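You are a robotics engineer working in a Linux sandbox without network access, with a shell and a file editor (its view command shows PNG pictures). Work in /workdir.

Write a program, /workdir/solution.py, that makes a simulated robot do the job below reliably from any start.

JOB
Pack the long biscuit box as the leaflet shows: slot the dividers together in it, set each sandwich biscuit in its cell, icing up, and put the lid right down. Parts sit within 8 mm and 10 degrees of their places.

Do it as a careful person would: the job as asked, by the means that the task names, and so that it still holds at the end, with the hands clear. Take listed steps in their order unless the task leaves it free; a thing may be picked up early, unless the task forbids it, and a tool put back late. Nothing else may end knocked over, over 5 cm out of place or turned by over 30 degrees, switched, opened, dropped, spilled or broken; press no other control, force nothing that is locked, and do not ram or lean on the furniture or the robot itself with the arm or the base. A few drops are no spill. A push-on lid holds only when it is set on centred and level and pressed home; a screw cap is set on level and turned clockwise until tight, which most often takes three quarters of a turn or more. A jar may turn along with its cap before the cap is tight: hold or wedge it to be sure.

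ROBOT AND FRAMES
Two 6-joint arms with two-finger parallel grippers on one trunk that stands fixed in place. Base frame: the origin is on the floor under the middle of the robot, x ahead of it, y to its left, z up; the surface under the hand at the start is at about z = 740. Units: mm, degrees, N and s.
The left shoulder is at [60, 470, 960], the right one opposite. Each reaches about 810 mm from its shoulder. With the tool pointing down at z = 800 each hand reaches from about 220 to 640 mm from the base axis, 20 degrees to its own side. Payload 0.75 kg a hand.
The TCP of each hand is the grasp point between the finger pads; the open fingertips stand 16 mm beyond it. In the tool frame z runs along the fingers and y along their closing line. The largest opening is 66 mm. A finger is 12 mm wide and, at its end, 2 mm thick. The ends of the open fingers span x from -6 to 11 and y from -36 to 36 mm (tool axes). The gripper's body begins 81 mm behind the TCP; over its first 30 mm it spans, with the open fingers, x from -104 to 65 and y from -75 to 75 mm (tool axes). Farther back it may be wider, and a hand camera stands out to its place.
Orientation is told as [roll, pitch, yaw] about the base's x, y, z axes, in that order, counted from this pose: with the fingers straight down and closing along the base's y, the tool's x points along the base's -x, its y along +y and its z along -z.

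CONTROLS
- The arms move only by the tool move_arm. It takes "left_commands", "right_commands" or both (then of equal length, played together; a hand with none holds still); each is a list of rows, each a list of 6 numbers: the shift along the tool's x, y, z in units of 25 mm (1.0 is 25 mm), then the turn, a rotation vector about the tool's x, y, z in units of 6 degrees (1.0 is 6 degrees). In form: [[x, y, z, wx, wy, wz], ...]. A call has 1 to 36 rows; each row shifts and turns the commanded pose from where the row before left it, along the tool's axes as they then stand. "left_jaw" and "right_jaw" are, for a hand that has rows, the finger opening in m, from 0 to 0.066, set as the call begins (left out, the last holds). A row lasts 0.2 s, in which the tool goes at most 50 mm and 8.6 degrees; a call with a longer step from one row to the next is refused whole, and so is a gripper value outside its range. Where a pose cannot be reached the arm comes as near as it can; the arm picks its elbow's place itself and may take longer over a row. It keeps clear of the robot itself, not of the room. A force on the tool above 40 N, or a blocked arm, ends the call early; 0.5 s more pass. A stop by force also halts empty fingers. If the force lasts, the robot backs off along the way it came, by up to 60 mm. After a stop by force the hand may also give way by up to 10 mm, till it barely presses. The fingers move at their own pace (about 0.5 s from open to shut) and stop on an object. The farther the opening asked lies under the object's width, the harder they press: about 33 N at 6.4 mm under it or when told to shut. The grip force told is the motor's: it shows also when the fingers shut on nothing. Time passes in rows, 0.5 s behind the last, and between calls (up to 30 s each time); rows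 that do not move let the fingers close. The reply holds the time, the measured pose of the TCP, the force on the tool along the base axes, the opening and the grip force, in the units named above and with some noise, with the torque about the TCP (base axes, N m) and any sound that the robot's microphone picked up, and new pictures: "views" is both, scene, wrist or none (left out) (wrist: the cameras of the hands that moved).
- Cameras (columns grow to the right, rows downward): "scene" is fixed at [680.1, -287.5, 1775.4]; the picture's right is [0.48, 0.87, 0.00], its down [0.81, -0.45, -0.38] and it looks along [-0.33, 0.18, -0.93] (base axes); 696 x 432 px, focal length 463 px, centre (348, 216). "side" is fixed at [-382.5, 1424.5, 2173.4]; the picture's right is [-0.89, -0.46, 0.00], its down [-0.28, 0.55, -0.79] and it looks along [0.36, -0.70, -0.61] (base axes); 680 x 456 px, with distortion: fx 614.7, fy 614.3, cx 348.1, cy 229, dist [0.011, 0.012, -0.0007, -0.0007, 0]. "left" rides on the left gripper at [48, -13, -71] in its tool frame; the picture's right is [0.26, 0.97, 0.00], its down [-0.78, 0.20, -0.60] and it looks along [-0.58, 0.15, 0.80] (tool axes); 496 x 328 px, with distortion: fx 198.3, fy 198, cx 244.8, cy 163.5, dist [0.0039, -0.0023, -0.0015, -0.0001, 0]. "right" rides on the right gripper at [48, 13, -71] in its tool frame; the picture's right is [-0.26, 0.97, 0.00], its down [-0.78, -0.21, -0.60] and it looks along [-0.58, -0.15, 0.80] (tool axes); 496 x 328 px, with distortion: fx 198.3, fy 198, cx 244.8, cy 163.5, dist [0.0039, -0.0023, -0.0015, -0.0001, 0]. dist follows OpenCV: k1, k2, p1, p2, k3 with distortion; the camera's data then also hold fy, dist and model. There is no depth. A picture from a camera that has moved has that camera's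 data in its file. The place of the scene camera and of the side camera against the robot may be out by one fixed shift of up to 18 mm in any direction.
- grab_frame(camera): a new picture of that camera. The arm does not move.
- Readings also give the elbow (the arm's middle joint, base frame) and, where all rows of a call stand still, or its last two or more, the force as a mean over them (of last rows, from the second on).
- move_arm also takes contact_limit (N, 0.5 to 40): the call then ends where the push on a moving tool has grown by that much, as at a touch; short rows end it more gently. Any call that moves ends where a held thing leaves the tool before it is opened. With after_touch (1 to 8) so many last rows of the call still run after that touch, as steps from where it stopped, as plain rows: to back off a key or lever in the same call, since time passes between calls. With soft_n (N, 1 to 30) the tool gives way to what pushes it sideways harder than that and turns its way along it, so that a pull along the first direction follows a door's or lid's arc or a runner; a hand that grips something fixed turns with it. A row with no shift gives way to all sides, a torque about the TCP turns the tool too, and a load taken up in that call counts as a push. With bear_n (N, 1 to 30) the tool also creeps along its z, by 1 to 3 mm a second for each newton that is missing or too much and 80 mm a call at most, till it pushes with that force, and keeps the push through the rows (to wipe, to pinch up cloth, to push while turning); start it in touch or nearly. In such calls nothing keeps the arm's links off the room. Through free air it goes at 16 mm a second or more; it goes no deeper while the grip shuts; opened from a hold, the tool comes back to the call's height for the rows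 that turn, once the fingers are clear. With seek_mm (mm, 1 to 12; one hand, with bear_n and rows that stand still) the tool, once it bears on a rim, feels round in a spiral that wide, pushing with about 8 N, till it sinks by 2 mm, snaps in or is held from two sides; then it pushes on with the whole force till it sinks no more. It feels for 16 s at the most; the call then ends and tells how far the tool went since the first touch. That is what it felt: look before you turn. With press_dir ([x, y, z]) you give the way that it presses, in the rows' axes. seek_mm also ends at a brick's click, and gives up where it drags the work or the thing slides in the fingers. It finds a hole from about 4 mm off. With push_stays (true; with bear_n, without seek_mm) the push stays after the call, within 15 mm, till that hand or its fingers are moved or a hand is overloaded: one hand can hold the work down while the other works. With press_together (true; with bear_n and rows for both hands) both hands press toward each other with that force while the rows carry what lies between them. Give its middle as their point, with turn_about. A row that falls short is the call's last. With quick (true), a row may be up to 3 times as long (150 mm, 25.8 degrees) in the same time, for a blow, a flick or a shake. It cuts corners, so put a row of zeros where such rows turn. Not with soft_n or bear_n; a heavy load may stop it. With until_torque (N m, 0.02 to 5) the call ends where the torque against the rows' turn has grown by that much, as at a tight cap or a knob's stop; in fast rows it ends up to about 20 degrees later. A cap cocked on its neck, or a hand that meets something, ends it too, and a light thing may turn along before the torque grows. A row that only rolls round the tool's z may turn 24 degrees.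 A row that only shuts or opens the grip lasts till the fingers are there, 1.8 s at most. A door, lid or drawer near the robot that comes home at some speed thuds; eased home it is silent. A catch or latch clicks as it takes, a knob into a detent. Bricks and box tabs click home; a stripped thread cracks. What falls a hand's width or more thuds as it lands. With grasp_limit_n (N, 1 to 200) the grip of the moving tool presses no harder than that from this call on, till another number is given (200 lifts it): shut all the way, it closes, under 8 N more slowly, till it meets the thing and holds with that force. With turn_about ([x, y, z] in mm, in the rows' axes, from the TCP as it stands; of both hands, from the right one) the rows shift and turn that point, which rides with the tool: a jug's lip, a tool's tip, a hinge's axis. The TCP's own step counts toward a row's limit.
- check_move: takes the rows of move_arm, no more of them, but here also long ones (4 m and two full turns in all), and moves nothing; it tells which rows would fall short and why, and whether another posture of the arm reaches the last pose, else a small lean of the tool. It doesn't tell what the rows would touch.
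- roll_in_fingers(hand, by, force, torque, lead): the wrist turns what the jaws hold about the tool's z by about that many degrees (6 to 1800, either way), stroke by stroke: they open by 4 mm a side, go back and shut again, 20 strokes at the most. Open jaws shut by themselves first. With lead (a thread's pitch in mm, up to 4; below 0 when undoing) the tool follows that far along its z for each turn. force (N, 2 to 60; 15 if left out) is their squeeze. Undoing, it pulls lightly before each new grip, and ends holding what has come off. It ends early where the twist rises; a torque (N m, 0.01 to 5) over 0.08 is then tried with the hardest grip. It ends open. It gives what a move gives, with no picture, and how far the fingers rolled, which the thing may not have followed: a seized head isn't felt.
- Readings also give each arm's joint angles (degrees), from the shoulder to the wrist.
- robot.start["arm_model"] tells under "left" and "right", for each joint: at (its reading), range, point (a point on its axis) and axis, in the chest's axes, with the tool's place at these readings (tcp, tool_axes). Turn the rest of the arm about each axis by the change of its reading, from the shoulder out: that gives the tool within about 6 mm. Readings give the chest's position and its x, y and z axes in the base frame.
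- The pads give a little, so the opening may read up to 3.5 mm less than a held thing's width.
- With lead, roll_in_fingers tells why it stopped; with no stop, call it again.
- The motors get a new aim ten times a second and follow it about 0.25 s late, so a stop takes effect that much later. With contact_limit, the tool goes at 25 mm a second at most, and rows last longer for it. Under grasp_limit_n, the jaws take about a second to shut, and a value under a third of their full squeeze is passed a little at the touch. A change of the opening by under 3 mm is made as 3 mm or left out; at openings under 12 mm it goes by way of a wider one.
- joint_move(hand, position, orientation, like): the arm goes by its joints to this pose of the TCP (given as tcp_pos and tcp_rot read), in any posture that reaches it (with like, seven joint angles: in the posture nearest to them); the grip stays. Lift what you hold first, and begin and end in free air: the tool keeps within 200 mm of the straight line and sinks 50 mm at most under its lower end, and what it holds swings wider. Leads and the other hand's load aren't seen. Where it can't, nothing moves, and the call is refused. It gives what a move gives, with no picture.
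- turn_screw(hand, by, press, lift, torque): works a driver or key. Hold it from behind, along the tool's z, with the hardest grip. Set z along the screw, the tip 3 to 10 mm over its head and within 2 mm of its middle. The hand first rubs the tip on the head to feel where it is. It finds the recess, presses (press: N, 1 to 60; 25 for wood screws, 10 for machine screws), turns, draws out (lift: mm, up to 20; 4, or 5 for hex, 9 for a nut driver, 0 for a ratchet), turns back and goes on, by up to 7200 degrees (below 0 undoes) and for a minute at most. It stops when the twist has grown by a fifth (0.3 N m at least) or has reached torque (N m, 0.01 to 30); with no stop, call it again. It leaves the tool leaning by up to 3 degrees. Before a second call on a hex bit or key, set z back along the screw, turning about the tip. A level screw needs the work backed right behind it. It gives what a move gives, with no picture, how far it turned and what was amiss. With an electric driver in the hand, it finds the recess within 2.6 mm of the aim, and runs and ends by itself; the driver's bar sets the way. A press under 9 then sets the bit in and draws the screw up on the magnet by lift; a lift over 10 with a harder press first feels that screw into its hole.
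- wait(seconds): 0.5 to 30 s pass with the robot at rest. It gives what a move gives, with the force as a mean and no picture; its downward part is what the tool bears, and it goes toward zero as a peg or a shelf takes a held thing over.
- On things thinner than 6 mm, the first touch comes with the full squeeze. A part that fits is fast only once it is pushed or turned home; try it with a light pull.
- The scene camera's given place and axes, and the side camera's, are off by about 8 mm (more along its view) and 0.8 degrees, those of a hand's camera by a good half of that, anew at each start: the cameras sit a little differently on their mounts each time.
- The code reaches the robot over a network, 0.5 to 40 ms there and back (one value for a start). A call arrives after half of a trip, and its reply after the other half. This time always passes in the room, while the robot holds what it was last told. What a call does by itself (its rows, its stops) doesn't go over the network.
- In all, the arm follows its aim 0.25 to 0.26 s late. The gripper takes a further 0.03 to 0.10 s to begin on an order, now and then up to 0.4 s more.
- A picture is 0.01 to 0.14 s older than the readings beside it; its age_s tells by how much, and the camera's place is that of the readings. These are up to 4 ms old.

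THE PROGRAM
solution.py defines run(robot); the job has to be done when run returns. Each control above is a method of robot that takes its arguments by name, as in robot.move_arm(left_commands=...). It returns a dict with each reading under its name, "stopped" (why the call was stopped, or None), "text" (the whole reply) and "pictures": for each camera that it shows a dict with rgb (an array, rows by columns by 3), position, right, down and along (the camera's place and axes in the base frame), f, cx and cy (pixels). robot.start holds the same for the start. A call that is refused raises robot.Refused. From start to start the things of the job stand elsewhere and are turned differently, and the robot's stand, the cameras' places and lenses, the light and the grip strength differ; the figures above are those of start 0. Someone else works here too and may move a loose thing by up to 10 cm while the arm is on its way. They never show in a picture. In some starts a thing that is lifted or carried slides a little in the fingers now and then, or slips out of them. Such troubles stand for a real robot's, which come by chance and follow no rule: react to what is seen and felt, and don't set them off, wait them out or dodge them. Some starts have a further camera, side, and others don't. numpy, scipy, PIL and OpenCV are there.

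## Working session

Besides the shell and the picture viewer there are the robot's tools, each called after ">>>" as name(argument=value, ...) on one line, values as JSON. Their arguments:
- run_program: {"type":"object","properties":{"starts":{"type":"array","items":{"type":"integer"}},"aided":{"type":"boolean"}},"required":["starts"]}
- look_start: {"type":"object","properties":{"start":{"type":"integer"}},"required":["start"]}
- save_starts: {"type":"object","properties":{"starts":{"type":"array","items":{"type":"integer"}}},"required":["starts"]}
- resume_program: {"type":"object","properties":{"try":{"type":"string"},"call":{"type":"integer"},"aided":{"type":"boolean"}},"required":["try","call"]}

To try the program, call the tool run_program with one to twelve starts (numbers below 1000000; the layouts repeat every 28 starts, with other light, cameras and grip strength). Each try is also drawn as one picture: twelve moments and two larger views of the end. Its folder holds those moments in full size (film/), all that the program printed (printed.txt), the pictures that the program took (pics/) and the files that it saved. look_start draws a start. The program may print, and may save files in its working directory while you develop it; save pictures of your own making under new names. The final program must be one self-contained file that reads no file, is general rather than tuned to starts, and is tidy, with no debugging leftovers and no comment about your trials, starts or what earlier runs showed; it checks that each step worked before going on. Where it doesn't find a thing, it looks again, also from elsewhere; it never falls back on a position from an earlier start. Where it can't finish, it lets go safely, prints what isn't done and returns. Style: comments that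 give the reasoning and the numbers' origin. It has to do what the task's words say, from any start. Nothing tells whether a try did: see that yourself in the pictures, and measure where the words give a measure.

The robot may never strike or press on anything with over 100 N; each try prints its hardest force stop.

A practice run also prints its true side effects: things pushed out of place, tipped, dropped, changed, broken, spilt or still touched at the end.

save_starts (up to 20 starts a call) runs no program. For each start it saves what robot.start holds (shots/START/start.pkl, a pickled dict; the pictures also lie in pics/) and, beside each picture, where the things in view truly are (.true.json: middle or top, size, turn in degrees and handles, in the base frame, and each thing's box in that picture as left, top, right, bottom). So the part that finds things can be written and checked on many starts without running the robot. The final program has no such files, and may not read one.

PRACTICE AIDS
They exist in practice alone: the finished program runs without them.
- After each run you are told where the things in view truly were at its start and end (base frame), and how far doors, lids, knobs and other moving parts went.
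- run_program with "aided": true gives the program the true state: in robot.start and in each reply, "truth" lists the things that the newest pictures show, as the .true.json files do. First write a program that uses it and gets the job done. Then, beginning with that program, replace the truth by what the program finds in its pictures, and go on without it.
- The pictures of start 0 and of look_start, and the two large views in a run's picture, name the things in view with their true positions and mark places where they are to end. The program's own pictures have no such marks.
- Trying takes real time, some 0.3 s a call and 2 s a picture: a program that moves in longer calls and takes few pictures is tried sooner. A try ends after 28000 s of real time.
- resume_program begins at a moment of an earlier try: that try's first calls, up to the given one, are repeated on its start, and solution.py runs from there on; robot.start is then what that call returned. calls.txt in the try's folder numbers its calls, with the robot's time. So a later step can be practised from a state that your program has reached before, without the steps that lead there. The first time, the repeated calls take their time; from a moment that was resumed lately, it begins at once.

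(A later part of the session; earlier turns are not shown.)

>>> run_program(starts=[92,118,211,123,134,135])

```text
start 92: the program ran to its end; ended at 1192 s after 831 calls; force stops 0; side effects: gb flower1 broken; gb round2 broken; gb heart6 broken; gb round7 broken; gb heart9 broken; picture: runs/065_start92/film.png
truly, at the start (base frame, mm): long biscuit box middle [372.0, -60.0, 757.0], turned -85.0 degrees; long divider middle [315.0, -402.0, 759.0], turned 93.0 degrees; short divider middle [495.0, -292.0, 759.0], turned 7.0 degrees; short divider middle [501.0, -342.0, 759.0], turned 7.0 degrees; short divider middle [507.0, -392.0, 759.0], turned 7.0 degrees; short divider middle [512.0, -441.0, 759.0], turned 7.0 degrees; heart sandwich biscuit middle [410.0, 176.0, 754.0], turned -76.0 degrees; flower sandwich biscuit middle [313.0, 287.0, 754.0], turned -76.0 degrees; round sandwich biscuit middle [522.0, 273.0, 754.0], turned -76.0 degrees; heart sandwich biscuit middle [377.0, 304.0, 754.0], turned -76.0 degrees; flower sandwich biscuit middle [474.0, 192.0, 754.0], turned -76.0 degrees; flower sandwich biscuit middle [330.0, 223.0, 754.0], turned -76.0 degrees; heart sandwich biscuit middle [441.0, 320.0, 754.0], turned -76.0 degrees; round sandwich biscuit middle [538.0, 209.0, 754.0], turned -76.0 degrees; flower sandwich biscuit middle [394.0, 240.0, 754.0], turned -76.0 degrees; heart sandwich biscuit middle [346.0, 159.0, 754.0], turned -76.0 degrees
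truly, at the end (base frame, mm): long biscuit box middle [372.0, -60.0, 757.0], turned -85.0 degrees; long divider middle [315.0, -402.0, 759.0], turned 93.0 degrees; short divider middle [495.0, -292.0, 759.0], turned 7.0 degrees; short divider middle [501.0, -342.0, 759.0], turned 7.0 degrees; short divider middle [507.0, -392.0, 759.0], turned 7.0 degrees; short divider middle [512.0, -441.0, 759.0], turned 7.0 degrees; heart sandwich biscuit middle [405.0, 177.0, 754.0], turned -75.0 degrees; flower sandwich biscuit middle [311.0, 286.0, 754.0], turned -75.0 degrees; round sandwich biscuit middle [522.0, 273.0, 754.0], turned -75.0 degrees; heart sandwich biscuit middle [376.0, 303.0, 754.0], turned -74.0 degrees; flower sandwich biscuit middle [475.0, 191.0, 754.0], turned -75.0 degrees; flower sandwich biscuit middle [332.0, 224.0, 754.0], turned -75.0 degrees; heart sandwich biscuit middle [440.0, 320.0, 754.0], turned -75.0 degrees; round sandwich biscuit middle [507.0, 216.0, 754.0], turned -74.0 degrees; flower sandwich biscuit middle [390.0, 239.0, 754.0], turned -74.0 degrees; heart sandwich biscuit middle [343.0, 161.0, 754.0], turned -75.0 degrees
0C 1C 2C 3D 4D 5A 6A 7A 8B 9B

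start 118: the program ran to its end; ended at 1162 s after 818 calls; force stops 0; side effects: gb heart0 broken; gb flower5 broken; gb heart9 broken; picture: runs/065_start118/film.png
truly, at the start (base frame, mm): long biscuit box middle [365.0, -124.0, 757.0], turned -101.0 degrees; long divider middle [337.0, -433.0, 759.0], turned -91.0 degrees; short divider middle [468.0, -360.0, 759.0], turned -1.0 degrees; short divider middle [467.0, -410.0, 759.0], turned -1.0 degrees; short divider middle [467.0, -460.0, 759.0], turned -1.0 degrees; short divider middle [466.0, -510.0, 759.0], turned -1.0 degrees; heart sandwich biscuit middle [357.0, 142.0, 754.0], turned -104.0 degrees; flower sandwich biscuit middle [325.0, 286.0, 754.0], turned -104.0 degrees; round sandwich biscuit middle [501.0, 175.0, 754.0], turned -104.0 degrees; heart sandwich biscuit middle [389.0, 271.0, 754.0], turned -104.0 degrees; flower sandwich biscuit middle [421.0, 127.0, 754.0], turned -104.0 degrees; flower sandwich biscuit middle [309.0, 222.0, 754.0], turned -104.0 degrees; heart sandwich biscuit middle [453.0, 255.0, 754.0], turned -104.0 degrees; round sandwich biscuit middle [485.0, 111.0, 754.0], turned -104.0 degrees; flower sandwich biscuit middle [373.0, 206.0, 754.0], turned -104.0 degrees; heart sandwich biscuit middle [293.0, 158.0, 754.0], turned -104.0 degrees
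truly, at the end (base frame, mm): long biscuit box middle [365.0, -124.0, 757.0], turned -101.0 degrees; long divider middle [337.0, -433.0, 759.0], turned -91.0 degrees; short divider middle [468.0, -360.0, 759.0], turned -1.0 degrees; short divider middle [467.0, -410.0, 759.0], turned -1.0 degrees; short divider middle [467.0, -460.0, 759.0], turned -1.0 degrees; short divider middle [466.0, -510.0, 759.0], turned -1.0 degrees; heart sandwich biscuit middle [357.0, 146.0, 754.0], turned -104.0 degrees; flower sandwich biscuit middle [324.0, 286.0, 754.0], turned -103.0 degrees; round sandwich biscuit middle [500.0, 174.0, 754.0], turned -105.0 degrees; heart sandwich biscuit middle [387.0, 270.0, 754.0], turned -103.0 degrees; flower sandwich biscuit middle [452.0, 203.0, 754.0], turned -107.0 degrees; flower sandwich biscuit middle [309.0, 222.0, 754.0], turned -104.0 degrees; heart sandwich biscuit middle [451.0, 254.0, 754.0], turned -102.0 degrees; round sandwich biscuit middle [486.0, 111.0, 754.0], turned -103.0 degrees; flower sandwich biscuit middle [373.0, 207.0, 754.0], turned -104.0 degrees; heart sandwich biscuit middle [291.0, 161.0, 754.0], turned -103.0 degrees
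0C 1C 2C 3D 4D 5A 6A 7A 8B 9B

start 211: the program ran to its end; ended at 1171 s after 830 calls; force stops 0; side effects: gb flower4 broken; picture: runs/065_start211/film.png
truly, at the start (base frame, mm): long biscuit box middle [359.0, -172.0, 757.0], turned -83.0 degrees; long divider middle [346.0, -476.0, 759.0], turned -87.0 degrees; short divider middle [472.0, -394.0, 759.0], turned 3.0 degrees; short divider middle [475.0, -444.0, 759.0], turned 3.0 degrees; short divider middle [478.0, -494.0, 759.0], turned 3.0 degrees; short divider middle [480.0, -544.0, 759.0], turned 3.0 degrees; heart sandwich biscuit middle [366.0, 69.0, 754.0], turned -95.0 degrees; flower sandwich biscuit middle [311.0, 206.0, 754.0], turned -95.0 degrees; round sandwich biscuit middle [503.0, 124.0, 754.0], turned -95.0 degrees; heart sandwich biscuit middle [377.0, 201.0, 754.0], turned -95.0 degrees; flower sandwich biscuit middle [431.0, 63.0, 754.0], turned -95.0 degrees; flower sandwich biscuit middle [305.0, 140.0, 754.0], turned -95.0 degrees; heart sandwich biscuit middle [442.0, 195.0, 754.0], turned -95.0 degrees; round sandwich biscuit middle [497.0, 58.0, 754.0], turned -95.0 degrees; flower sandwich biscuit middle [371.0, 135.0, 754.0], turned -95.0 degrees; heart sandwich biscuit middle [300.0, 75.0, 754.0], turned -95.0 degrees
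truly, at the end (base frame, mm): long biscuit box middle [359.0, -172.0, 757.0], turned -83.0 degrees; long divider middle [346.0, -476.0, 759.0], turned -87.0 degrees; short divider middle [472.0, -394.0, 759.0], turned 3.0 degrees; short divider middle [475.0, -444.0, 759.0], turned 3.0 degrees; short divider middle [478.0, -494.0, 759.0], turned 3.0 degrees; short divider middle [480.0, -544.0, 759.0], turned 3.0 degrees; heart sandwich biscuit middle [367.0, 67.0, 754.0], turned -94.0 degrees; flower sandwich biscuit middle [310.0, 205.0, 754.0], turned -95.0 degrees; round sandwich biscuit middle [504.0, 126.0, 754.0], turned -94.0 degrees; heart sandwich biscuit middle [374.0, 202.0, 754.0], turned -93.0 degrees; flower sandwich biscuit middle [437.0, 64.0, 754.0], turned -94.0 degrees; flower sandwich biscuit middle [303.0, 142.0, 754.0], turned -95.0 degrees; heart sandwich biscuit middle [437.0, 198.0, 754.0], turned -92.0 degrees; round sandwich biscuit middle [498.0, 54.0, 754.0], turned -93.0 degrees; flower sandwich biscuit middle [372.0, 136.0, 754.0], turned -94.0 degrees; heart sandwich biscuit middle [302.0, 73.0, 754.0], turned -95.0 degrees
0D 1D 2D 3A 4A 5B 6B 7B 8C 9C

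start 123: the program ran to its end; ended at 1152 s after 820 calls; force stops 0; side effects: none; picture: runs/065_start123/film.png
truly, at the start (base frame, mm): long biscuit box middle [492.0, -148.0, 757.0], turned -87.0 degrees; long divider middle [432.0, -457.0, 759.0], turned -102.0 degrees; short divider middle [575.0, -410.0, 759.0], turned -12.0 degrees; short divider middle [565.0, -459.0, 759.0], turned -12.0 degrees; short divider middle [554.0, -508.0, 759.0], turned -12.0 degrees; short divider middle [544.0, -557.0, 759.0], turned -12.0 degrees; heart sandwich biscuit middle [488.0, 84.0, 754.0], turned -101.0 degrees; flower sandwich biscuit middle [449.0, 226.0, 754.0], turned -101.0 degrees; round sandwich biscuit middle [630.0, 122.0, 754.0], turned -101.0 degrees; heart sandwich biscuit middle [514.0, 213.0, 754.0], turned -101.0 degrees; flower sandwich biscuit middle [552.0, 70.0, 754.0], turned -101.0 degrees; flower sandwich biscuit middle [436.0, 161.0, 754.0], turned -101.0 degrees; heart sandwich biscuit middle [578.0, 200.0, 754.0], turned -101.0 degrees; round sandwich biscuit middle [617.0, 57.0, 754.0], turned -101.0 degrees; flower sandwich biscuit middle [501.0, 148.0, 754.0], turned -101.0 degrees; heart sandwich biscuit middle [423.0, 97.0, 754.0], turned -101.0 degrees
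truly, at the end (base frame, mm): long biscuit box middle [492.0, -148.0, 757.0], turned -87.0 degrees; long divider middle [432.0, -457.0, 759.0], turned -102.0 degrees; short divider middle [575.0, -410.0, 759.0], turned -12.0 degrees; short divider middle [565.0, -459.0, 759.0], turned -12.0 degrees; short divider middle [554.0, -508.0, 759.0], turned -12.0 degrees; short divider middle [544.0, -557.0, 759.0], turned -12.0 degrees; heart sandwich biscuit middle [487.0, 79.0, 754.0], turned -99.0 degrees; flower sandwich biscuit middle [446.0, 225.0, 754.0], turned -101.0 degrees; round sandwich biscuit middle [633.0, 120.0, 754.0], turned -103.0 degrees; heart sandwich biscuit middle [514.0, 211.0, 754.0], turned -100.0 degrees; flower sandwich biscuit middle [554.0, 68.0, 754.0], turned -100.0 degrees; flower sandwich biscuit middle [435.0, 161.0, 754.0], turned -101.0 degrees; heart sandwich biscuit middle [575.0, 198.0, 754.0], turned -99.0 degrees; round sandwich biscuit middle [620.0, 57.0, 754.0], turned -102.0 degrees; flower sandwich biscuit middle [506.0, 142.0, 754.0], turned -101.0 degrees; heart sandwich biscuit middle [421.0, 98.0, 754.0], turned -101.0 degrees
0D 1D 2D 3A 4A 5B 6B 7B 8C 9C

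start 134: the program ran to its end; ended at 1171 s after 829 calls; force stops 0; side effects: none; picture: runs/065_start134/film.png
truly, at the start (base frame, mm): long biscuit box middle [360.0, -50.0, 757.0], turned -93.0 degrees; long divider middle [368.0, -363.0, 759.0], turned -88.0 degrees; short divider middle [495.0, -283.0, 759.0], turned 2.0 degrees; short divider middle [497.0, -333.0, 759.0], turned 2.0 degrees; short divider middle [499.0, -383.0, 759.0], turned 2.0 degrees; short divider middle [501.0, -433.0, 759.0], turned 2.0 degrees; heart sandwich biscuit middle [398.0, 181.0, 754.0], turned -91.0 degrees; flower sandwich biscuit middle [335.0, 314.0, 754.0], turned -91.0 degrees; round sandwich biscuit middle [531.0, 243.0, 754.0], turned -91.0 degrees; heart sandwich biscuit middle [401.0, 313.0, 754.0], turned -91.0 degrees; flower sandwich biscuit middle [464.0, 179.0, 754.0], turned -91.0 degrees; flower sandwich biscuit middle [333.0, 248.0, 754.0], turned -91.0 degrees; heart sandwich biscuit middle [467.0, 311.0, 754.0], turned -91.0 degrees; round sandwich biscuit middle [530.0, 177.0, 754.0], turned -91.0 degrees; flower sandwich biscuit middle [399.0, 247.0, 754.0], turned -91.0 degrees; heart sandwich biscuit middle [332.0, 182.0, 754.0], turned -91.0 degrees
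truly, at the end (base frame, mm): long biscuit box middle [360.0, -50.0, 757.0], turned -93.0 degrees; long divider middle [368.0, -363.0, 759.0], turned -88.0 degrees; short divider middle [495.0, -283.0, 759.0], turned 2.0 degrees; short divider middle [497.0, -333.0, 759.0], turned 2.0 degrees; short divider middle [499.0, -383.0, 759.0], turned 2.0 degrees; short divider middle [501.0, -433.0, 759.0], turned 2.0 degrees; heart sandwich biscuit middle [394.0, 183.0, 754.0], turned -90.0 degrees; flower sandwich biscuit middle [334.0, 313.0, 754.0], turned -91.0 degrees; round sandwich biscuit middle [535.0, 239.0, 754.0], turned -88.0 degrees; heart sandwich biscuit middle [399.0, 312.0, 754.0], turned -91.0 degrees; flower sandwich biscuit middle [465.0, 179.0, 754.0], turned -90.0 degrees; flower sandwich biscuit middle [334.0, 247.0, 754.0], turned -91.0 degrees; heart sandwich biscuit middle [468.0, 307.0, 754.0], turned -91.0 degrees; round sandwich biscuit middle [531.0, 178.0, 754.0], turned -90.0 degrees; flower sandwich biscuit middle [393.0, 250.0, 754.0], turned -91.0 degrees; heart sandwich biscuit middle [330.0, 182.0, 754.0], turned -90.0 degrees
0B 1B 2B 3C 4C 5D 6D 7D 8A 9A

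start 135: the program ran to its end; ended at 1173 s after 822 calls; force stops 0; side effects: none; picture: runs/065_start135/film.png
truly, at the start (base frame, mm): long biscuit box middle [426.0, -170.0, 757.0], turned -100.0 degrees; long divider middle [373.0, -557.0, 759.0], turned -97.0 degrees; short divider middle [528.0, -403.0, 759.0], turned 7.0 degrees; short divider middle [534.0, -453.0, 759.0], turned 7.0 degrees; short divider middle [540.0, -503.0, 759.0], turned 7.0 degrees; short divider middle [546.0, -552.0, 759.0], turned 7.0 degrees; heart sandwich biscuit middle [427.0, 63.0, 754.0], turned -94.0 degrees; flower sandwich biscuit middle [371.0, 200.0, 754.0], turned -94.0 degrees; round sandwich biscuit middle [563.0, 120.0, 754.0], turned -94.0 degrees; heart sandwich biscuit middle [437.0, 195.0, 754.0], turned -94.0 degrees; flower sandwich biscuit middle [493.0, 59.0, 754.0], turned -94.0 degrees; flower sandwich biscuit middle [366.0, 134.0, 754.0], turned -94.0 degrees; heart sandwich biscuit middle [502.0, 190.0, 754.0], turned -94.0 degrees; round sandwich biscuit middle [559.0, 54.0, 754.0], turned -94.0 degrees; flower sandwich biscuit middle [432.0, 129.0, 754.0], turned -94.0 degrees; heart sandwich biscuit middle [361.0, 68.0, 754.0], turned -94.0 degrees
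truly, at the end (base frame, mm): long biscuit box middle [426.0, -170.0, 757.0], turned -100.0 degrees; long divider middle [373.0, -557.0, 759.0], turned -97.0 degrees; short divider middle [528.0, -403.0, 759.0], turned 7.0 degrees; short divider middle [534.0, -453.0, 759.0], turned 7.0 degrees; short divider middle [540.0, -503.0, 759.0], turned 7.0 degrees; short divider middle [546.0, -552.0, 759.0], turned 7.0 degrees; heart sandwich biscuit middle [428.0, 59.0, 754.0], turned -93.0 degrees; flower sandwich biscuit middle [373.0, 200.0, 754.0], turned -94.0 degrees; round sandwich biscuit middle [565.0, 116.0, 754.0], turned -92.0 degrees; heart sandwich biscuit middle [434.0, 194.0, 754.0], turned -92.0 degrees; flower sandwich biscuit middle [494.0, 58.0, 754.0], turned -93.0 degrees; flower sandwich biscuit middle [367.0, 132.0, 754.0], turned -94.0 degrees; heart sandwich biscuit middle [503.0, 188.0, 754.0], turned -92.0 degrees; round sandwich biscuit middle [561.0, 50.0, 754.0], turned -94.0 degrees; flower sandwich biscuit middle [431.0, 128.0, 754.0], turned -93.0 degrees; heart sandwich biscuit middle [362.0, 67.0, 754.0], turned -92.0 degrees
0B 1B 2B 3C 4C 5D 6D 7D 8A 9A
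```

```bash
cd /workdir && tools/build.sh src/*.py && wc -l src/*.py solution.py && cat tools/build.sh && cat tools/sum.sh && ls runs | tail -30
```

```text
1598 solution.py
    97 src/10_geometry.py
    35 src/20_arm.py
   276 src/30_vision.py
    51 src/40_hand.py
   125 src/50_things.py
   265 src/60_control.py
   331 src/70_table.py
   349 src/80_job.py
    69 src/90_run.py
  1598 solution.py
  3196 total
#!/bin/bash
# build.sh [extra files...] : concatenates the library and the given files into solution.py
cd /workdir; cat "$@" > solution.py; python3 -m py_compile solution.py && wc -l solution.py
#!/bin/bash
# sum.sh run... : condensed log
for r in "$@"; do echo "== $r"; grep 'IN BOX\|MEASURED\|TROUBLE\|SOUND\|STOPPED\|^shut\|Error' /workdir/runs/$r/log.txt | cut -c1-110 | sed 's/ divider//; s/ biscuit//; s/   IN BOX/IN/; s/   MEASURED/=>/; s/^shut \([a-z]\)[a-z]* \([0-9.]* [0-9.]*\).*/shut \1 \2/; s/ yaw//; s/ tilt//'; done
063_start206
063_start207
063_start208
063_start209
063_start210
063_start211
064_start118
064_start123
064_start134
064_start135
064_start210
064_start211
064_start90
064_start92
065_start118
065_start123
065_start134
065_start135
065_start211
065_start92
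mock0
mock1
mock14
mock17
mock18
mock19
mock22
mock3
mock5
mock9
```

```bash
cd /workdir && cat src/60_control.py
```

```text
# ---------------------------------------------------------------------------------------------
# Moving and looking with one arm.
# ---------------------------------------------------------------------------------------------

FULL_STRETCH = 604.0
JOINT_RANGE = np.array([(-175, 175), (-104, 70), (2, 178), (-175, 175), (-105, 126), (-175, 175)])
PARK = {"left": flat(300, 420, 960, 0) @ DOWN, "right": flat(320, -440, 960, 0) @ DOWN}
# The robot keeps knuckles and camera off its own bench, which check_move puts at x = 171.
BENCH_EDGE, BENCH_TOP = 176.0, 865.0
HAND_CORNERS = [(x, y, -30) for x in (-25, 25) for y in (-59, 59)] + [(65, -20, -81), (65, 20, -81)]
# Friction lets each joint trail its aim by about this much, either way, and the arm sags. At the
# shoulder both grow with the reach; these are the values at 480 mm.
TRAIL = np.array([0.2, 0.72, 0.4, 0.12, 0.12, 0.28])
SAG = np.array([0.0, -1.0, -0.4, 0.0, -0.1, 0.0])
LEAST_STEP = np.array([0.05, 0.1, 0.1, 0.15, 0.15, 0.15])
# The true joint angles differ from the read ones by a fixed part and a part that varies with the
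# posture (standard deviations, degrees).
FIXED_ERROR = np.array([0.7, 0.7, 0.7, 3.0, 3.0, 3.0])
VARYING_ERROR = np.array([0.15, 0.3, 0.3, 0.6, 0.6, 0.6])


class Trouble(Exception):
    """A step didn't work."""


def between(side, A, B, part):
    """A pose on the way from A to B. The wrist goes straight, so it stays within reach, and the
    hand turns the way round that the last joint allows."""
    wrists, yaws, leans = [], [], []
    for T in (A, B):
        q = joints(side, T)
        wrists.append(T[:3, 3] - WRIST_TO_TCP * T[:3, 2])
        yaws.append(q[0] - q[5] + wrap(yaw_of(T @ DOWN) - q[0] + q[5]))
        leans.append(unstep(turn("z", -yaws[-1]) @ T @ DOWN) * (0, 0, 0, 1, 1, 1))
    wrist, yaw, lean, height = ((1 - part) * a + part * b for a, b in (wrists, yaws, leans, (A[2, 3], B[2, 3])))
    T = turn("z", yaw) @ step(lean) @ DOWN
    T[:3, 3] = *(wrist + WRIST_TO_TCP * T[:3, 2])[:2], height
    return T


class Hand:
    """One arm. Poses given to it and told by it are true ones, as far as it has learnt them."""

    def __init__(self, robot, side):
        self.robot, self.side = robot, side
        self.unlearn()
        self.sag = SAG
        self.mount = self.view = None
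        self.held = self.grip = self.width = self.source = None
        self.note(robot.start)
        self.anchor(joints(side, PARK[side]))

    def unlearn(self):
        """Knows nothing yet of the joints' error: its fixed part, its present value and its spread."""
        self.fixed, self.offset, self.spread, self.seen_at = None, np.zeros(6), np.diag(FIXED_ERROR ** 2), None

    def note(self, reply):
        self.reply = reply
        angles = Rotation.from_euler("xyz", reply[self.side + "_tcp_rot"], degrees=True)
        self.read = pose(reply[self.side + "_tcp_pos"], angles.as_matrix()) @ DOWN
        self.q = joints(self.side, self.read)
        self.opening, self.squeeze = reply[self.side + "_opening"], reply[self.side + "_grip_force"]

    @property
    def T(self):
        return forward(self.side, self.q + self.offset)

    def reaches(self, T, margin=0.0):
        """Whether the arm can take a pose, with a margin in mm or, at most of the joints, in degrees."""
        q, corners = joints(self.side, T), apply(T, HAND_CORNERS)
        spare = 2 + margin * np.array([1, 0.2, 1, 1, 1, 1])
        return (stretch(self.side, T) < FULL_STRETCH - margin and q[4] > 5
                and ((corners[:, 0] > BENCH_EDGE + margin) | (corners[:, 2] > BENCH_TOP + margin)).all()
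                and (np.abs(q - JOINT_RANGE.mean(axis=1)) < np.ptp(JOINT_RANGE, axis=1) / 2 - spare).all())

    def load(self, T):
        return np.array([1, apart(T, pose(SHOULDER[self.side])) / 480, 1, 1, 1, 1])

    def idle(self):
        """The aim at which the arm rests where it is."""
        return self.q + self.load(self.read) * self.sag

    def anchor(self, aim):
        """Rows count from the commanded pose, which no reading tells and which slowly strays from
        their sum. A move by the joints, in free air, makes it known."""
        T = forward(self.side, aim) @ DOWN
        angles = Rotation.from_matrix(T[:3, :3]).as_euler("xyz", degrees=True)
        self.note(self.robot.joint_move(hand=self.side, position=T[:3, 3].tolist(), orientation=angles.tolist(),
                                        like=self.reply[self.side + "_joint angles"]))
        self.aim = aim

    def play(self, aims, jaw=None, **options):
        """Sends a row for each of these joint aims. Tells whether they all ran."""
        rows = []
        for a, b in zip([self.aim] + aims, aims):
            whole = unstep(inv(forward(self.side, a)) @ forward(self.side, b))
            parts = np.linspace(0, 1, int(max(norm(whole[:3]) / 48, norm(whole[3:]) / 8)) + 2)
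            poses = [forward(self.side, a + part * (b - a)) for part in parts]
            rows += [(unstep(inv(A) @ B) / (25, 25, 25, 6, 6, 6)).tolist() for A, B in zip(poses, poses[1:])]
        if jaw is not None:
            options[self.side + "_jaw"] = jaw / 1000
        for first in range(0, len(rows), 36):
            self.note(self.robot.move_arm(**{self.side + "_commands": rows[first:first + 36]}, **options))
            if self.reply["stopped"]:
                # The robot then aims to stay where it has got to.
                self.aim = self.idle()
                return False
        self.aim = aims[-1]
        return True

    def move(self, *goals, pace=30.0, touching=False, jaw=None):
        """Goes through the goals at up to pace mm a row, each joint aimed ahead by its trail."""
        path, A = [], self.T
        for B in goals:
            if not self.reaches(B):
                raise Trouble(f"the {self.side} arm can't reach {B[:3, 3].round()}")
            probe = [between(self.side, A, B, part) for part in np.linspace(0, 1, 13)]
            moves = np.array([unstep(inv(a) @ b) for a, b in zip(probe, probe[1:])])
            rows = 12 * max(norm(moves[:, :3]).max() / pace, norm(moves[:, 3:]).max() / min(pace / 4, 6.0))
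            parts = np.linspace(0, 1, int(rows) + 2)[1:]
            if B is goals[-1]:
                # A joint that is eased to rest ends the same way behind its aim each time.
                parts = np.r_[parts[:-1], 1 - parts[0] * np.array([0.4, 0.12, 0.0])]
            path += [between(self.side, A, B, part) for part in parts]
            A = B
        track = np.array([self.q] + [joints(self.side, T) - self.offset for T in path])
        ways = np.zeros_like(track)
        for j in range(6):
            # Between its turning points a joint goes one way. One that has next to no way to go is
            # aimed at the middle of its play, where it stays put.
            steps = np.diff(track[:, j])
            turns = np.r_[0, np.flatnonzero(steps[1:] * steps[:-1] <= 0) + 1, len(steps)]
            for a, b in zip(turns, turns[1:]):
                if abs(track[b, j] - track[a, j]) > LEAST_STEP[j]:
                    ways[a + 1:b + 1, j] = np.sign(steps[a])
        done = self.play([q + self.load(T) * (self.sag + way * TRAIL) for q, way, T in zip(track[1:], ways[1:], path)], jaw)
        if done and not touching:
            # Each move ends with a millimetre or so of chance error, so only part of a miss is learnt.
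            self.sag = np.clip(self.sag + 0.3 * (track[-1] - self.q), SAG - 1, SAG + 1)
            done = norm(self.T[:3, 3] - A[:3, 3]) < 15
        return done

    def settle(self, T, within, points=((0, 0, TIP),), tries=6):
        """Comes down on T again and again, till some points of the tool rest close enough to their places.

        A small step alone would stick or overshoot; a run-up from above repeats to half a millimetre.
        """
        for _ in range(tries):
            miss = apply(self.T, points) - apply(T, points)
            if norm(miss[:, :2]).max() < within and np.abs(miss[:, 2]).max() < 2 * within + 0.3:
                break
            self.move(shift(z=5) @ T, T, pace=2.5)

    def relax(self):
        """Aims each joint within its friction of where it is, so that the arm presses on nothing."""
        play = 0.7 * self.load(self.read) * TRAIL
        self.play([np.clip(self.aim, self.idle() - play, self.idle() + play)])

    def wait(self, seconds):
        self.note(self.robot.wait(seconds=seconds))

    def set_jaw(self, opening, **options):
        self.play([self.aim] * 2, opening, **options)

    def shut(self, force=200.0):
        """Shuts the fingers, which hunt for their limit for up to two seconds. Each order drives them
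        a step further into a soft thing, so it is repeated only while they hardly press."""
        for _ in range(3):
            self.set_jaw(0.0, grasp_limit_n=force)
            self.wait(2.0)
            if self.squeeze > 0.8:
                break

    def holds(self):
        """Fingers that have lost their thing go on shutting."""
        return self.opening > 0.5 * self.width

    def strain(self, T):
        """How awkward a pose is: near full stretch, near the end of the roll, or with the wrist
        straight, where its two rolls work against each other."""
        if not self.reaches(T, 7):
            return np.inf
        q = joints(self.side, T)
        return ((max(stretch(self.side, T) - 545, 0) / 25) ** 2 + (q[5] / 130) ** 4 + (q[3] / 70) ** 2
                + (max(30 - q[4], 0) / 10) ** 2)

    def look(self):
        """A new picture. What was learnt of the arm's error in another posture fades."""
        self.play([self.aim], views="wrist")
        view = self.view = View(self.reply["pictures"][self.side])
        if self.mount is None:
            mount, share = find_mount(view, inv(self.read) @ view.T, self.opening)
            if share < 0.7:
                return None
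            self.mount = mount
        if self.seen_at is not None:
            keep = np.exp(-norm(self.q - self.seen_at) / 30)
            if self.fixed is not None:
                self.offset = self.fixed + keep * (self.offset - self.fixed)
                self.spread = keep ** 2 * self.spread[:6, :6]
            self.spread[:6, :6] += np.diag(2 * (1 - keep ** 2) * VARYING_ERROR ** 2 + 0.03 ** 2)
        self.seen_at = self.q
        view.T = self.T @ self.mount
        hide_fingers(view, self.mount, self.opening)
        return view

    def locate(self, thing, T, others, doubt, least):
        """Measures, in the last picture, a thing that stands about at T, and the arm's own error
        with it. doubt tells how far its x, y, z and yaw may be out; None goes on from the last
        measurement of a thing that has stayed put. Tells whether the least share of it showed."""
        prior = self.spread if doubt is None else block_diag(self.spread[:6, :6], np.diag(doubt) ** 2)
        root = np.linalg.cholesky(prior)
        # Close up, the box's own walls may not fix its place along them; the dividers' tops do.
        cards = [other for other in others if thing.kind is BOX and other.seat is not None and other.kind in (LONG, SHORT)]
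        matched = [(thing.kind.shape, thing.T)] + [(card.kind.shape.crest(), card.T) for card in cards]
        passive = [(other.kind.shape, other.T) for other in others if other not in cards]

        def seen(v, shapes):
            x = root @ v
            U = inv(forward(self.side, self.q + self.offset + x[:6]) @ self.mount) @ T @ flat(*x[6:]) @ inv(thing.T)
            return [(shape, U @ place) for shape, place in shapes]

        def covers(v):
            return seen(v, passive) + ([(self.held.kind.shape, inv(self.mount) @ self.grip)] if self.held else [])

        reaches = (20, 14, 9, 5, 3, 2) if thing.kind.radius > 30 else (14, 9, 5, 3, 2)
        fit = None
        # A long thing's sides fit well even where its ends don't, so a poor fit is tried from farther along.
        for along in (0, -16, 16) if thing.kind.radius > 100 and doubt is not None else (0,):
            if fit is None or fit.share < 0.8:
                trial = fit_outline(self.view, lambda v: seen(v, matched), np.ones(10), covers, reaches,
                                    np.linalg.solve(root, along * np.eye(10)[7]))
                fit = trial if fit is None or trial.share > fit.share + 0.05 else fit
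        # A fit that has to bend the arm by over 4.5 standard deviations lies on the wrong edges.
        if fit.share < least or fit.matched < max(25, 48 * least) or norm(fit.x[:10 if doubt is None else 6]) > 4.5:
            return False
        x = root @ fit.x
        self.spread = root @ np.linalg.inv(np.eye(10) + fit.information) @ root.T
        self.offset = self.offset + x[:6]
        self.view.T = self.T @ self.mount
        thing.T = T @ flat(*x[6:])
        return True

    def locate_held(self, others, doubt):
        """Measures, in the last picture, how the held thing sits in the fingers. doubt is the play
        that a grip leaves it; in case it has slid, a much wider play is tried as well."""
        covers = [(other.kind.shape, inv(self.view.T) @ other.T) for other in others]
        kind = self.held.kind
        # A biscuit is soft: it shows as narrow as the opening, and a little longer for that.
        narrow = min(self.opening / breadth(kind, inv(self.grip)), 1) if kind in BISCUITS else 1
        squash = about(self.grip[:3, 3] * (1, 0, 1), np.diag([narrow ** -0.3, narrow, 1, 1]))

        def grip(x):
            return about((0, 0, TIP), step(x)) @ self.grip

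        near, far = (fit_outline(self.view, lambda x: [(kind.shape, inv(self.mount) @ squash @ grip(x))],
                                 np.multiply(doubt, wider), lambda x: covers, reaches)
                     for wider, reaches in ((1, (12, 8, 5, 3, 2)), (4, (30, 24, 18, 12, 8, 5, 3, 2))))
        fit = far if far.share > max(near.share + 0.15, 0.6) and far.matched > near.matched + 3 else near
        # Much of the outline may be lost in the hand's shadow or against a like colour.
        if fit.share < 0.3 or fit.matched < 8:
            return False
        self.grip = grip(fit.x)
        self.held.T = self.T @ self.grip
        return True
```

```bash
cd /workdir && cat src/70_table.py
```

```text
# ---------------------------------------------------------------------------------------------
# Finding things, taking them and carrying them.
# ---------------------------------------------------------------------------------------------

# Spots to look at in a search. A picture from 300 mm covers some 200 mm ahead and 500 mm across.
SPOTS = {"left": [(x, y) for x in (450, 300, 600) for y in (190, -50, 420)],
         "right": [(x, y) for x in (420, 560, 280) for y in (-130, -430, 50)]}
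# Nothing of the job stands higher than the box, so all is carried over this level.
CLEAR = TABLE + RIM + 14
OPEN = 66.0


def pinch(x, y, z, yaw, lean):
    """A tool pose whose pads, 4 mm above their tips, meet at a point. A lean about the closing
    line draws the wrist back to the camera's side and leaves the pads upright."""
    return flat(x, y, z, yaw) @ turn("y", -lean) @ DOWN @ shift(-1.7, 0, 4 - TIP)


def easiest(hand, options, *stations, lift=48.0):
    """Of (cost, tool pose on a thing) options, the one that is easiest at all the thing's stations
    and at the height lift over them."""
    costs = [cost + max(hand.strain(shift(z=z) @ S @ G) for S in stations for z in {0, lift}) for cost, G in options]
    return min(costs), options[int(np.argmin(costs))][1]


def cheapest(plans):
    return min(plans, key=lambda plan: plan[0])


def over(thing, T, margin=0.0):
    """Whether T lies over the footprint of the box or of the lid."""
    return (np.abs((inv(thing.T) @ T)[:2, 3]) < np.array([57, 135]) + margin).all()


class Table:
    """What is known of the things on the table, and the two hands that work there."""

    def __init__(self, robot):
        self.hands = self.right, self.left = Hand(robot, "right"), Hand(robot, "left")
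        self.things, self.lost, self.searches = [], {}, 0
        self.box = self.front = self.spots = None
        self.nudge = np.eye(4)

    def packed(self):
        return [thing for thing in self.things if thing.seat is not None]

    def loose(self, kind):
        return [thing for thing in self.things if thing.kind is kind and thing.seat is None]

    def holder(self):
        return next((hand for hand in self.hands if hand.held), None)

    def around(self, thing):
        """The things that may cover this one in a picture."""
        return [other for other in self.things if other not in (thing, self.left.held, self.right.held)
                and apart(other.T, thing.T) < other.kind.radius + thing.kind.radius + 40]

    def forget(self, thing):
        """The next search for this kind of thing begins where this one has got lost."""
        self.things.remove(thing)
        self.lost[thing.kind] = thing.T[:2, 3]

    def carry(self, hand, *goals, **how):
        """Moves, and makes sure that the arm got through and still holds what it held."""
        done = hand.move(*goals, **how)
        stop = hand.reply["stopped"] or "it is held back"
        if hand.held:
            thing = hand.held
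            thing.T = hand.T @ hand.grip
            if not done:
                hand.wait(1.5)
            if not hand.holds():
                hand.held = None
                self.forget(thing)
                raise Trouble(f"the {thing.kind.name} has slipped out of the fingers")
        if not done:
            raise Trouble(f"the {hand.side} arm has stopped short: {stop}")

    def rise(self, hand):
        """Lifts the fingertips, and what they hold, straight up over everything."""
        for attempt in range(3):
            low = apply(hand.T, (0, 0, TIP))[2]
            if hand.held:
                low = min(low, apply(hand.T @ hand.grip, hand.held.kind.shape.corners)[:, 2].min())
            if low < CLEAR - 5:
                if attempt:
                    # So far behind its aim, the arm isn't aimed where it is thought to be.
                    hand.aim = hand.idle()
                self.carry(hand, shift(z=CLEAR - low) @ hand.T, pace=8, touching=True)

    def park(self, hand):
        if apart(hand.T, PARK[hand.side]) > 30:
            self.rise(hand)
            self.carry(hand, PARK[hand.side], pace=45)

    def travel(self, hand, T):
        """Goes to T over everything, with the other hand out of the way. Empty fingers open wide."""
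        self.park(self.left if hand is self.right else self.right)
        self.rise(hand)
        self.carry(hand, T, pace=25 if hand.held else 45, jaw=None if hand.held else OPEN)

    def overlook(self, hand, point, distance=300.0, yaw=0.0):
        """Shows a point to the hand's camera, 18 degrees off the fingers' line, where they hide nothing."""
        ray = np.array([-np.sin(np.radians(18)), 0, np.cos(np.radians(18))])
        options = []
        for turned, lean in itertools.product(range(-90, 91, 15), range(-10, 50, 5)):
            T = turn("z", yaw + turned) @ turn("y", -lean) @ DOWN @ pose((-48, 0, 71) - distance * ray)
            options.append(((turned / 45) ** 2 + (lean / 20) ** 2, T))
        cost, T = easiest(hand, options, pose(point), lift=0)
        if np.isfinite(cost):
            self.travel(hand, pose(point) @ T)
            return hand.look()

    def taken(self, kind, T, sought=None):
        """Whether a thing of this kind is already known at T."""
        return any(other.kind is kind and other is not sought and apart(other.T, T) < 20 for other in self.things)

    def candidates(self, view, kind, base, middle, radius, sought=None):
        """search(), without the places of the other things that are known."""
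        found = []
        for score, T in search(view, kind, base, middle, radius):
            # Box and lid are both pink frames, but only the lid has a white ribbon across it.
            ribbon = sample(view.share("card"), view.pixels(apply(T, [(x, 0, LID_HEIGHT) for x in range(-40, 41, 5)])))
            mistaken = kind in (BOX, LID) and (ribbon.mean() > 0.6) != (kind is LID)
            if kind is SHORT and over(self.box, T, 10):
                # In the box, only what stands across its middle part isn't a piece of the long divider.
                place = inv(self.box.T) @ T
                mistaken = abs(wrap(yaw_of(place), 180)) > 45 or abs(place[1, 3]) > 2 * PITCH
            # Till the arms are calibrated, a picture is laid flat at a wrong slant and matches less well.
            if score > (0.5 if self.box else 0.3) and not mistaken and not self.taken(kind, T, sought):
                found.append(T)
        return found

    def spot(self, hand, kind, base, middle, most=1, astray=False):
        """Adds the things of a kind that the hand's last picture shows well to those known.
        One that has gone astray may lie on the table, on tray or mat, or at any height in the box."""
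        found = []
        for T in self.candidates(hand.view, kind, base, middle, 200)[:most + 3]:
            level_doubt = 0.5 if not astray else 8.0 if over(self.box, T, 10) else 3.0
            thing = Thing(kind, facing(kind, T, self.front or 0), level_doubt)
            # The shaded foot of a short divider may blend into the mat.
            least = 0.56 if kind is SHORT else 0.72
            # A corner of the pink box or lid looks like a heart, but a heart on the tray stands alone.
            if kind is HEART and not astray and hand.view.portion("rose", apply(T, kind.shape.points * (1.5, 1.5, 1))) > 0.08:
                continue
            if (len(found) < most and hand.view.shows(hand.view.pixels(apply(T, kind.shape.points))).mean() > 0.7
                    and hand.locate(thing, thing.T, self.around(thing), (25, 25, level_doubt, 10), least)
                    and not self.taken(thing.kind, thing.T)):
                self.things.append(thing)
                found.append(thing)
        return found

    def find(self, hand, kind, base, near, most=1):
        """The loose things of a kind, or the one that has got lost, which may lie at any height.
        Looks near a point from three sides, and then all over the table, till such a thing shows."""
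        found, bases, astray = self.loose(kind), [base], kind in self.lost
        if astray:
            near, found, bases = self.lost.pop(kind), [], [base, TABLE + RIM - 10]
            hand = self.left if near[1] > 0 else self.right
        spots = sorted(SPOTS[hand.side], key=lambda spot: norm(np.array(spot) - near))
        # No two searches in a row look from the same side.
        self.searches += not found
        for spot, yaw in [(near, 0), (near, 55), (near, -55)] + [(spot, 0) for spot in spots]:
            if not found and self.overlook(hand, (*spot, TABLE), yaw=yaw + 20 * (self.searches % 3 - 1)):
                for base in bases:
                    found = found or self.spot(hand, kind, base, spot, most, astray)
        if not found:
            if astray and over(self.box, shift(*near)):
                # Nothing may be packed on top of it.
                self.lost[kind] = near
            raise Trouble(f"no {kind.name} is to be seen")
        return found

    def see(self, hand, thing):
        """Measures a thing in the hand's last picture: where it was, or else somewhere near."""
        before, doubt = thing.T, (15, 15, thing.level_doubt, 10)
        # Seen edge on, little more of a divider shows than its top.
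        found = hand.locate(thing, before, self.around(thing), doubt, 0.4 if thing.kind is SHORT else 0.5)
        if not found:
            for T in self.candidates(hand.view, thing.kind, before[2, 3], before[:2, 3], thing.kind.radius, thing)[:3]:
                found = found or hand.locate(thing, facing(thing.kind, T, yaw_of(before)), self.around(thing), doubt, 0.65)
        # A fit may slip by one flute of a round biscuit.
        thing.T = facing(thing.kind, thing.T, yaw_of(before))
        if found and thing is self.box:
            for part in self.packed():
                part.T = thing.T @ inv(before) @ part.T
        return found

    def see_box(self, hand):
        """Looks for the box from farther off, and from more than one side if need be."""
        near = self.box.T[:2, 3]
        for offset, yaw in (((0, 0), 0), ((0, 0), 45), ((0, 0), -45), ((70, 0), 0), ((-70, 0), 0)):
            if self.overlook(hand, (*(near + offset), TABLE), 280, yaw) and self.see(hand, self.box):
                return
        raise Trouble("the box isn't to be seen")

    def calibrate(self, hand, near):
        """Learns an arm's fixed error from views of the box, which is level and of known size."""
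        self.things.clear()
        hand.unlearn()
        box, views = self.find(hand, BOX, TABLE, near)[0], 0
        for y, distance, yaw in ((0, 230, 0), (60, 200, -45), (-60, 200, 45), (0, 280, 20), (0, 260, -20)):
            if views < 3 and self.overlook(hand, apply(box.T, (0, y, RIM)), distance, yaw):
                views += hand.locate(box, box.T, [], None, 0.55)
        if views < 2:
            raise Trouble(f"the box doesn't show clearly to the {hand.side} camera")
        hand.fixed = hand.offset
        return box

    def get_bearings(self):
        """Calibrates both arms. An error at the waist can't be told from the place of the box, so
        the two waists are turned till both arms agree on that place."""
        right = self.calibrate(self.right, SPOTS["right"][0])
        left = self.box = self.calibrate(self.left, right.T[:2, 3])
        levers = [np.cross((0, 0, 1), box.T[:3, 3] - SHOULDER[side])[:2] for box, side in ((left, "left"), (right, "right"))]
        turns = np.degrees(np.linalg.solve(np.c_[levers[0], -levers[1]], (right.T - left.T)[:2, 3]))
        # A greater difference than the waists can have means that the box was moved in between.
        if np.abs(turns).max() < 3.5 * FIXED_ERROR[0]:
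            for hand, angle in zip((self.left, self.right), turns):
                hand.fixed = hand.offset = hand.offset + (angle, 0, 0, 0, 0, 0)
            self.box.T = about(SHOULDER["left"], turn("z", turns[0])) @ left.T

    def approach(self, hand, thing, grip, opening):
        """Brings the fingers, at this opening, to a pose on a thing that is measured just before."""
        first = thing.T
        self.rise(hand)
        with contextlib.suppress(hand.robot.Refused):
            hand.anchor(hand.idle())
        for _ in range(3):
            before = thing.T
            self.travel(hand, shift(z=32) @ before @ grip)
            if not (hand.look() and self.see(hand, thing)):
                if thing is self.box:
                    self.see_box(hand)
                else:
                    self.forget(thing)
                raise Trouble(f"the {thing.kind.name} isn't where it was")
            if apart(before, thing.T) < 8 and abs(wrap(yaw_of(before) - yaw_of(thing.T))) < 8:
                break
        if apart(first, thing.T) > 40:
            raise Trouble(f"the {thing.kind.name} has been moved")
        T = thing.T @ grip
        self.carry(hand, shift(z=16) @ T, pace=5, jaw=opening)
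        hand.settle(shift(z=16) @ T, 1.0)
        self.carry(hand, T, pace=3, touching=True)
        if hand.T[2, 3] > T[2, 3] + 5:
            raise Trouble(f"the fingers don't get down to the {thing.kind.name}")
        hand.settle(T, 1.5, tries=2)

    def take(self, hand, thing, grip, opening, widths, force=200.0):
        """Grips a thing and lifts it. The fingers must stop between the two widths."""
        self.approach(hand, thing, grip, opening)
        hand.shut(force)
        if not widths[0] < hand.opening < widths[1]:
            hand.set_jaw(opening)
            raise Trouble(f"the fingers have missed the {thing.kind.name}")
        hand.held, hand.grip, hand.width, hand.source = thing, inv(grip), hand.opening, thing.T
        self.rise(hand)

    def put(self, hand, *places, **how):
        """Carries the held thing through these poses in the box's frame."""
        self.carry(hand, *(self.box.T @ place @ inv(hand.grip) for place in places), **how)

    def steady(self, hand, place, within):
        """settle() for the held thing's outermost points, at a pose in the box's frame."""
        hand.settle(self.box.T @ place @ inv(hand.grip), within, apply(hand.grip, hand.held.kind.shape.corners))

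    def inspect(self, hand, doubt, box=True, sunk=False):
        """Measures the held thing and the box in one picture; gives the one's pose in the other.
        A divider that is sunk in the box may not stand out there; its last measure then holds."""
        if not (hand.look() and (hand.locate_held(self.around(hand.held), doubt) or sunk)):
            raise Trouble(f"the {hand.held.kind.name} doesn't show in the fingers")
        if box and not self.see(hand, self.box):
            self.see_box(hand)
            raise Trouble("the box isn't where it was")
        hand.held.T = hand.T @ hand.grip
        return inv(self.box.T) @ hand.held.T

    def offer(self, hand, place, doubt):
        """Brings the held thing to a pose over the box, and measures both from there."""
        for _ in range(4):
            self.travel(hand, self.box.T @ place @ inv(hand.grip))
            if norm(unstep(inv(place) @ self.inspect(hand, doubt))) < 7:
                return
        raise Trouble("the box doesn't stay put")

    def let_go(self, hand, opening, rest):
        """Opens the fingers and draws them out. The thing is taken to have come to rest at rest."""
        # An arm that still pressed would spring forward as the grip opens.
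        hand.relax()
        hand.set_jaw(opening)
        hand.held.T, hand.held = rest, None
        self.rise(hand)

    def set_down(self, hand, rest, doubt=None):
        """Sets the held thing down at a pose in the open; with a doubt, it is measured first."""
        self.travel(hand, shift(z=max(CLEAR - rest[2, 3], 14)) @ rest @ inv(hand.grip))
        if doubt and hand.look():
            hand.locate_held(self.around(hand.held), doubt)
        self.carry(hand, shift(z=0.5) @ rest @ inv(hand.grip), pace=4, touching=True)
        self.let_go(hand, min(hand.width + 20, OPEN), rest)

    def measure(self, hand, part):
        """The pose in the box's frame, tilted or not, of a packed part that lies in its seat or
        somewhat above it; None if it doesn't show so in the hand's last picture."""
        box = inv(hand.view.T) @ self.box.T
        covers = [(other.kind.shape, inv(hand.view.T) @ other.T) for other in self.around(part)]
        guesses = [part.seat, shift(z=10) @ part.seat]
        if part.kind is SHORT:
            guesses += [part.seat @ turn("z", angle) for angle in (-12, 12)]
        fits = [fit_outline(hand.view, lambda x: [(part.kind.shape, box @ guess @ step(x))],
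                            (3, 3, 2, 2, 2, 5), lambda x: covers, (9, 5, 3, 2)) for guess in guesses]
        # The seat is the likeliest, so another guess has to fit clearly better.
        best = int(np.argmax([fit.share - 0.1 * (i > 0) for i, fit in enumerate(fits)]))
        return guesses[best] @ step(fits[best].x) if fits[best].share > 0.5 and fits[best].matched > 15 else None

    def clearing(self):
        """Spots of bare table before the box. Each hand looks, as glare and shadow move with it."""
        x, y = np.meshgrid(np.arange(140, 520, 2.0), np.arange(-180, 180, 2.0), indexing="ij")
        bare = np.zeros(x.shape, bool)
        for hand in self.hands:
            view = self.overlook(hand, (self.box.T[0, 3] - 110, 0, TABLE), 280)
            if view:
                pixels = view.pixels(np.stack([x, y, 0 * x + TABLE], axis=-1))
                wood = view.shows(pixels) & (sample(view.share("wood"), pixels) > 0.5)
                lit = sample(view.smooth, pixels).max(axis=-1)
                # The floor beyond the edge is brown too, but lies in the dark.
                bare |= wood & (lit > 0.5 * np.percentile(np.r_[lit[wood], 0], 80))
        room = 2 * cv2.distanceTransform(np.pad(cv2.medianBlur(bare.astype(np.uint8), 5), 1), cv2.DIST_L2, 5)[1:-1, 1:-1]
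        return np.stack([x, y, room], axis=-1)[::5, ::5][room[::5, ::5] > 20]
```

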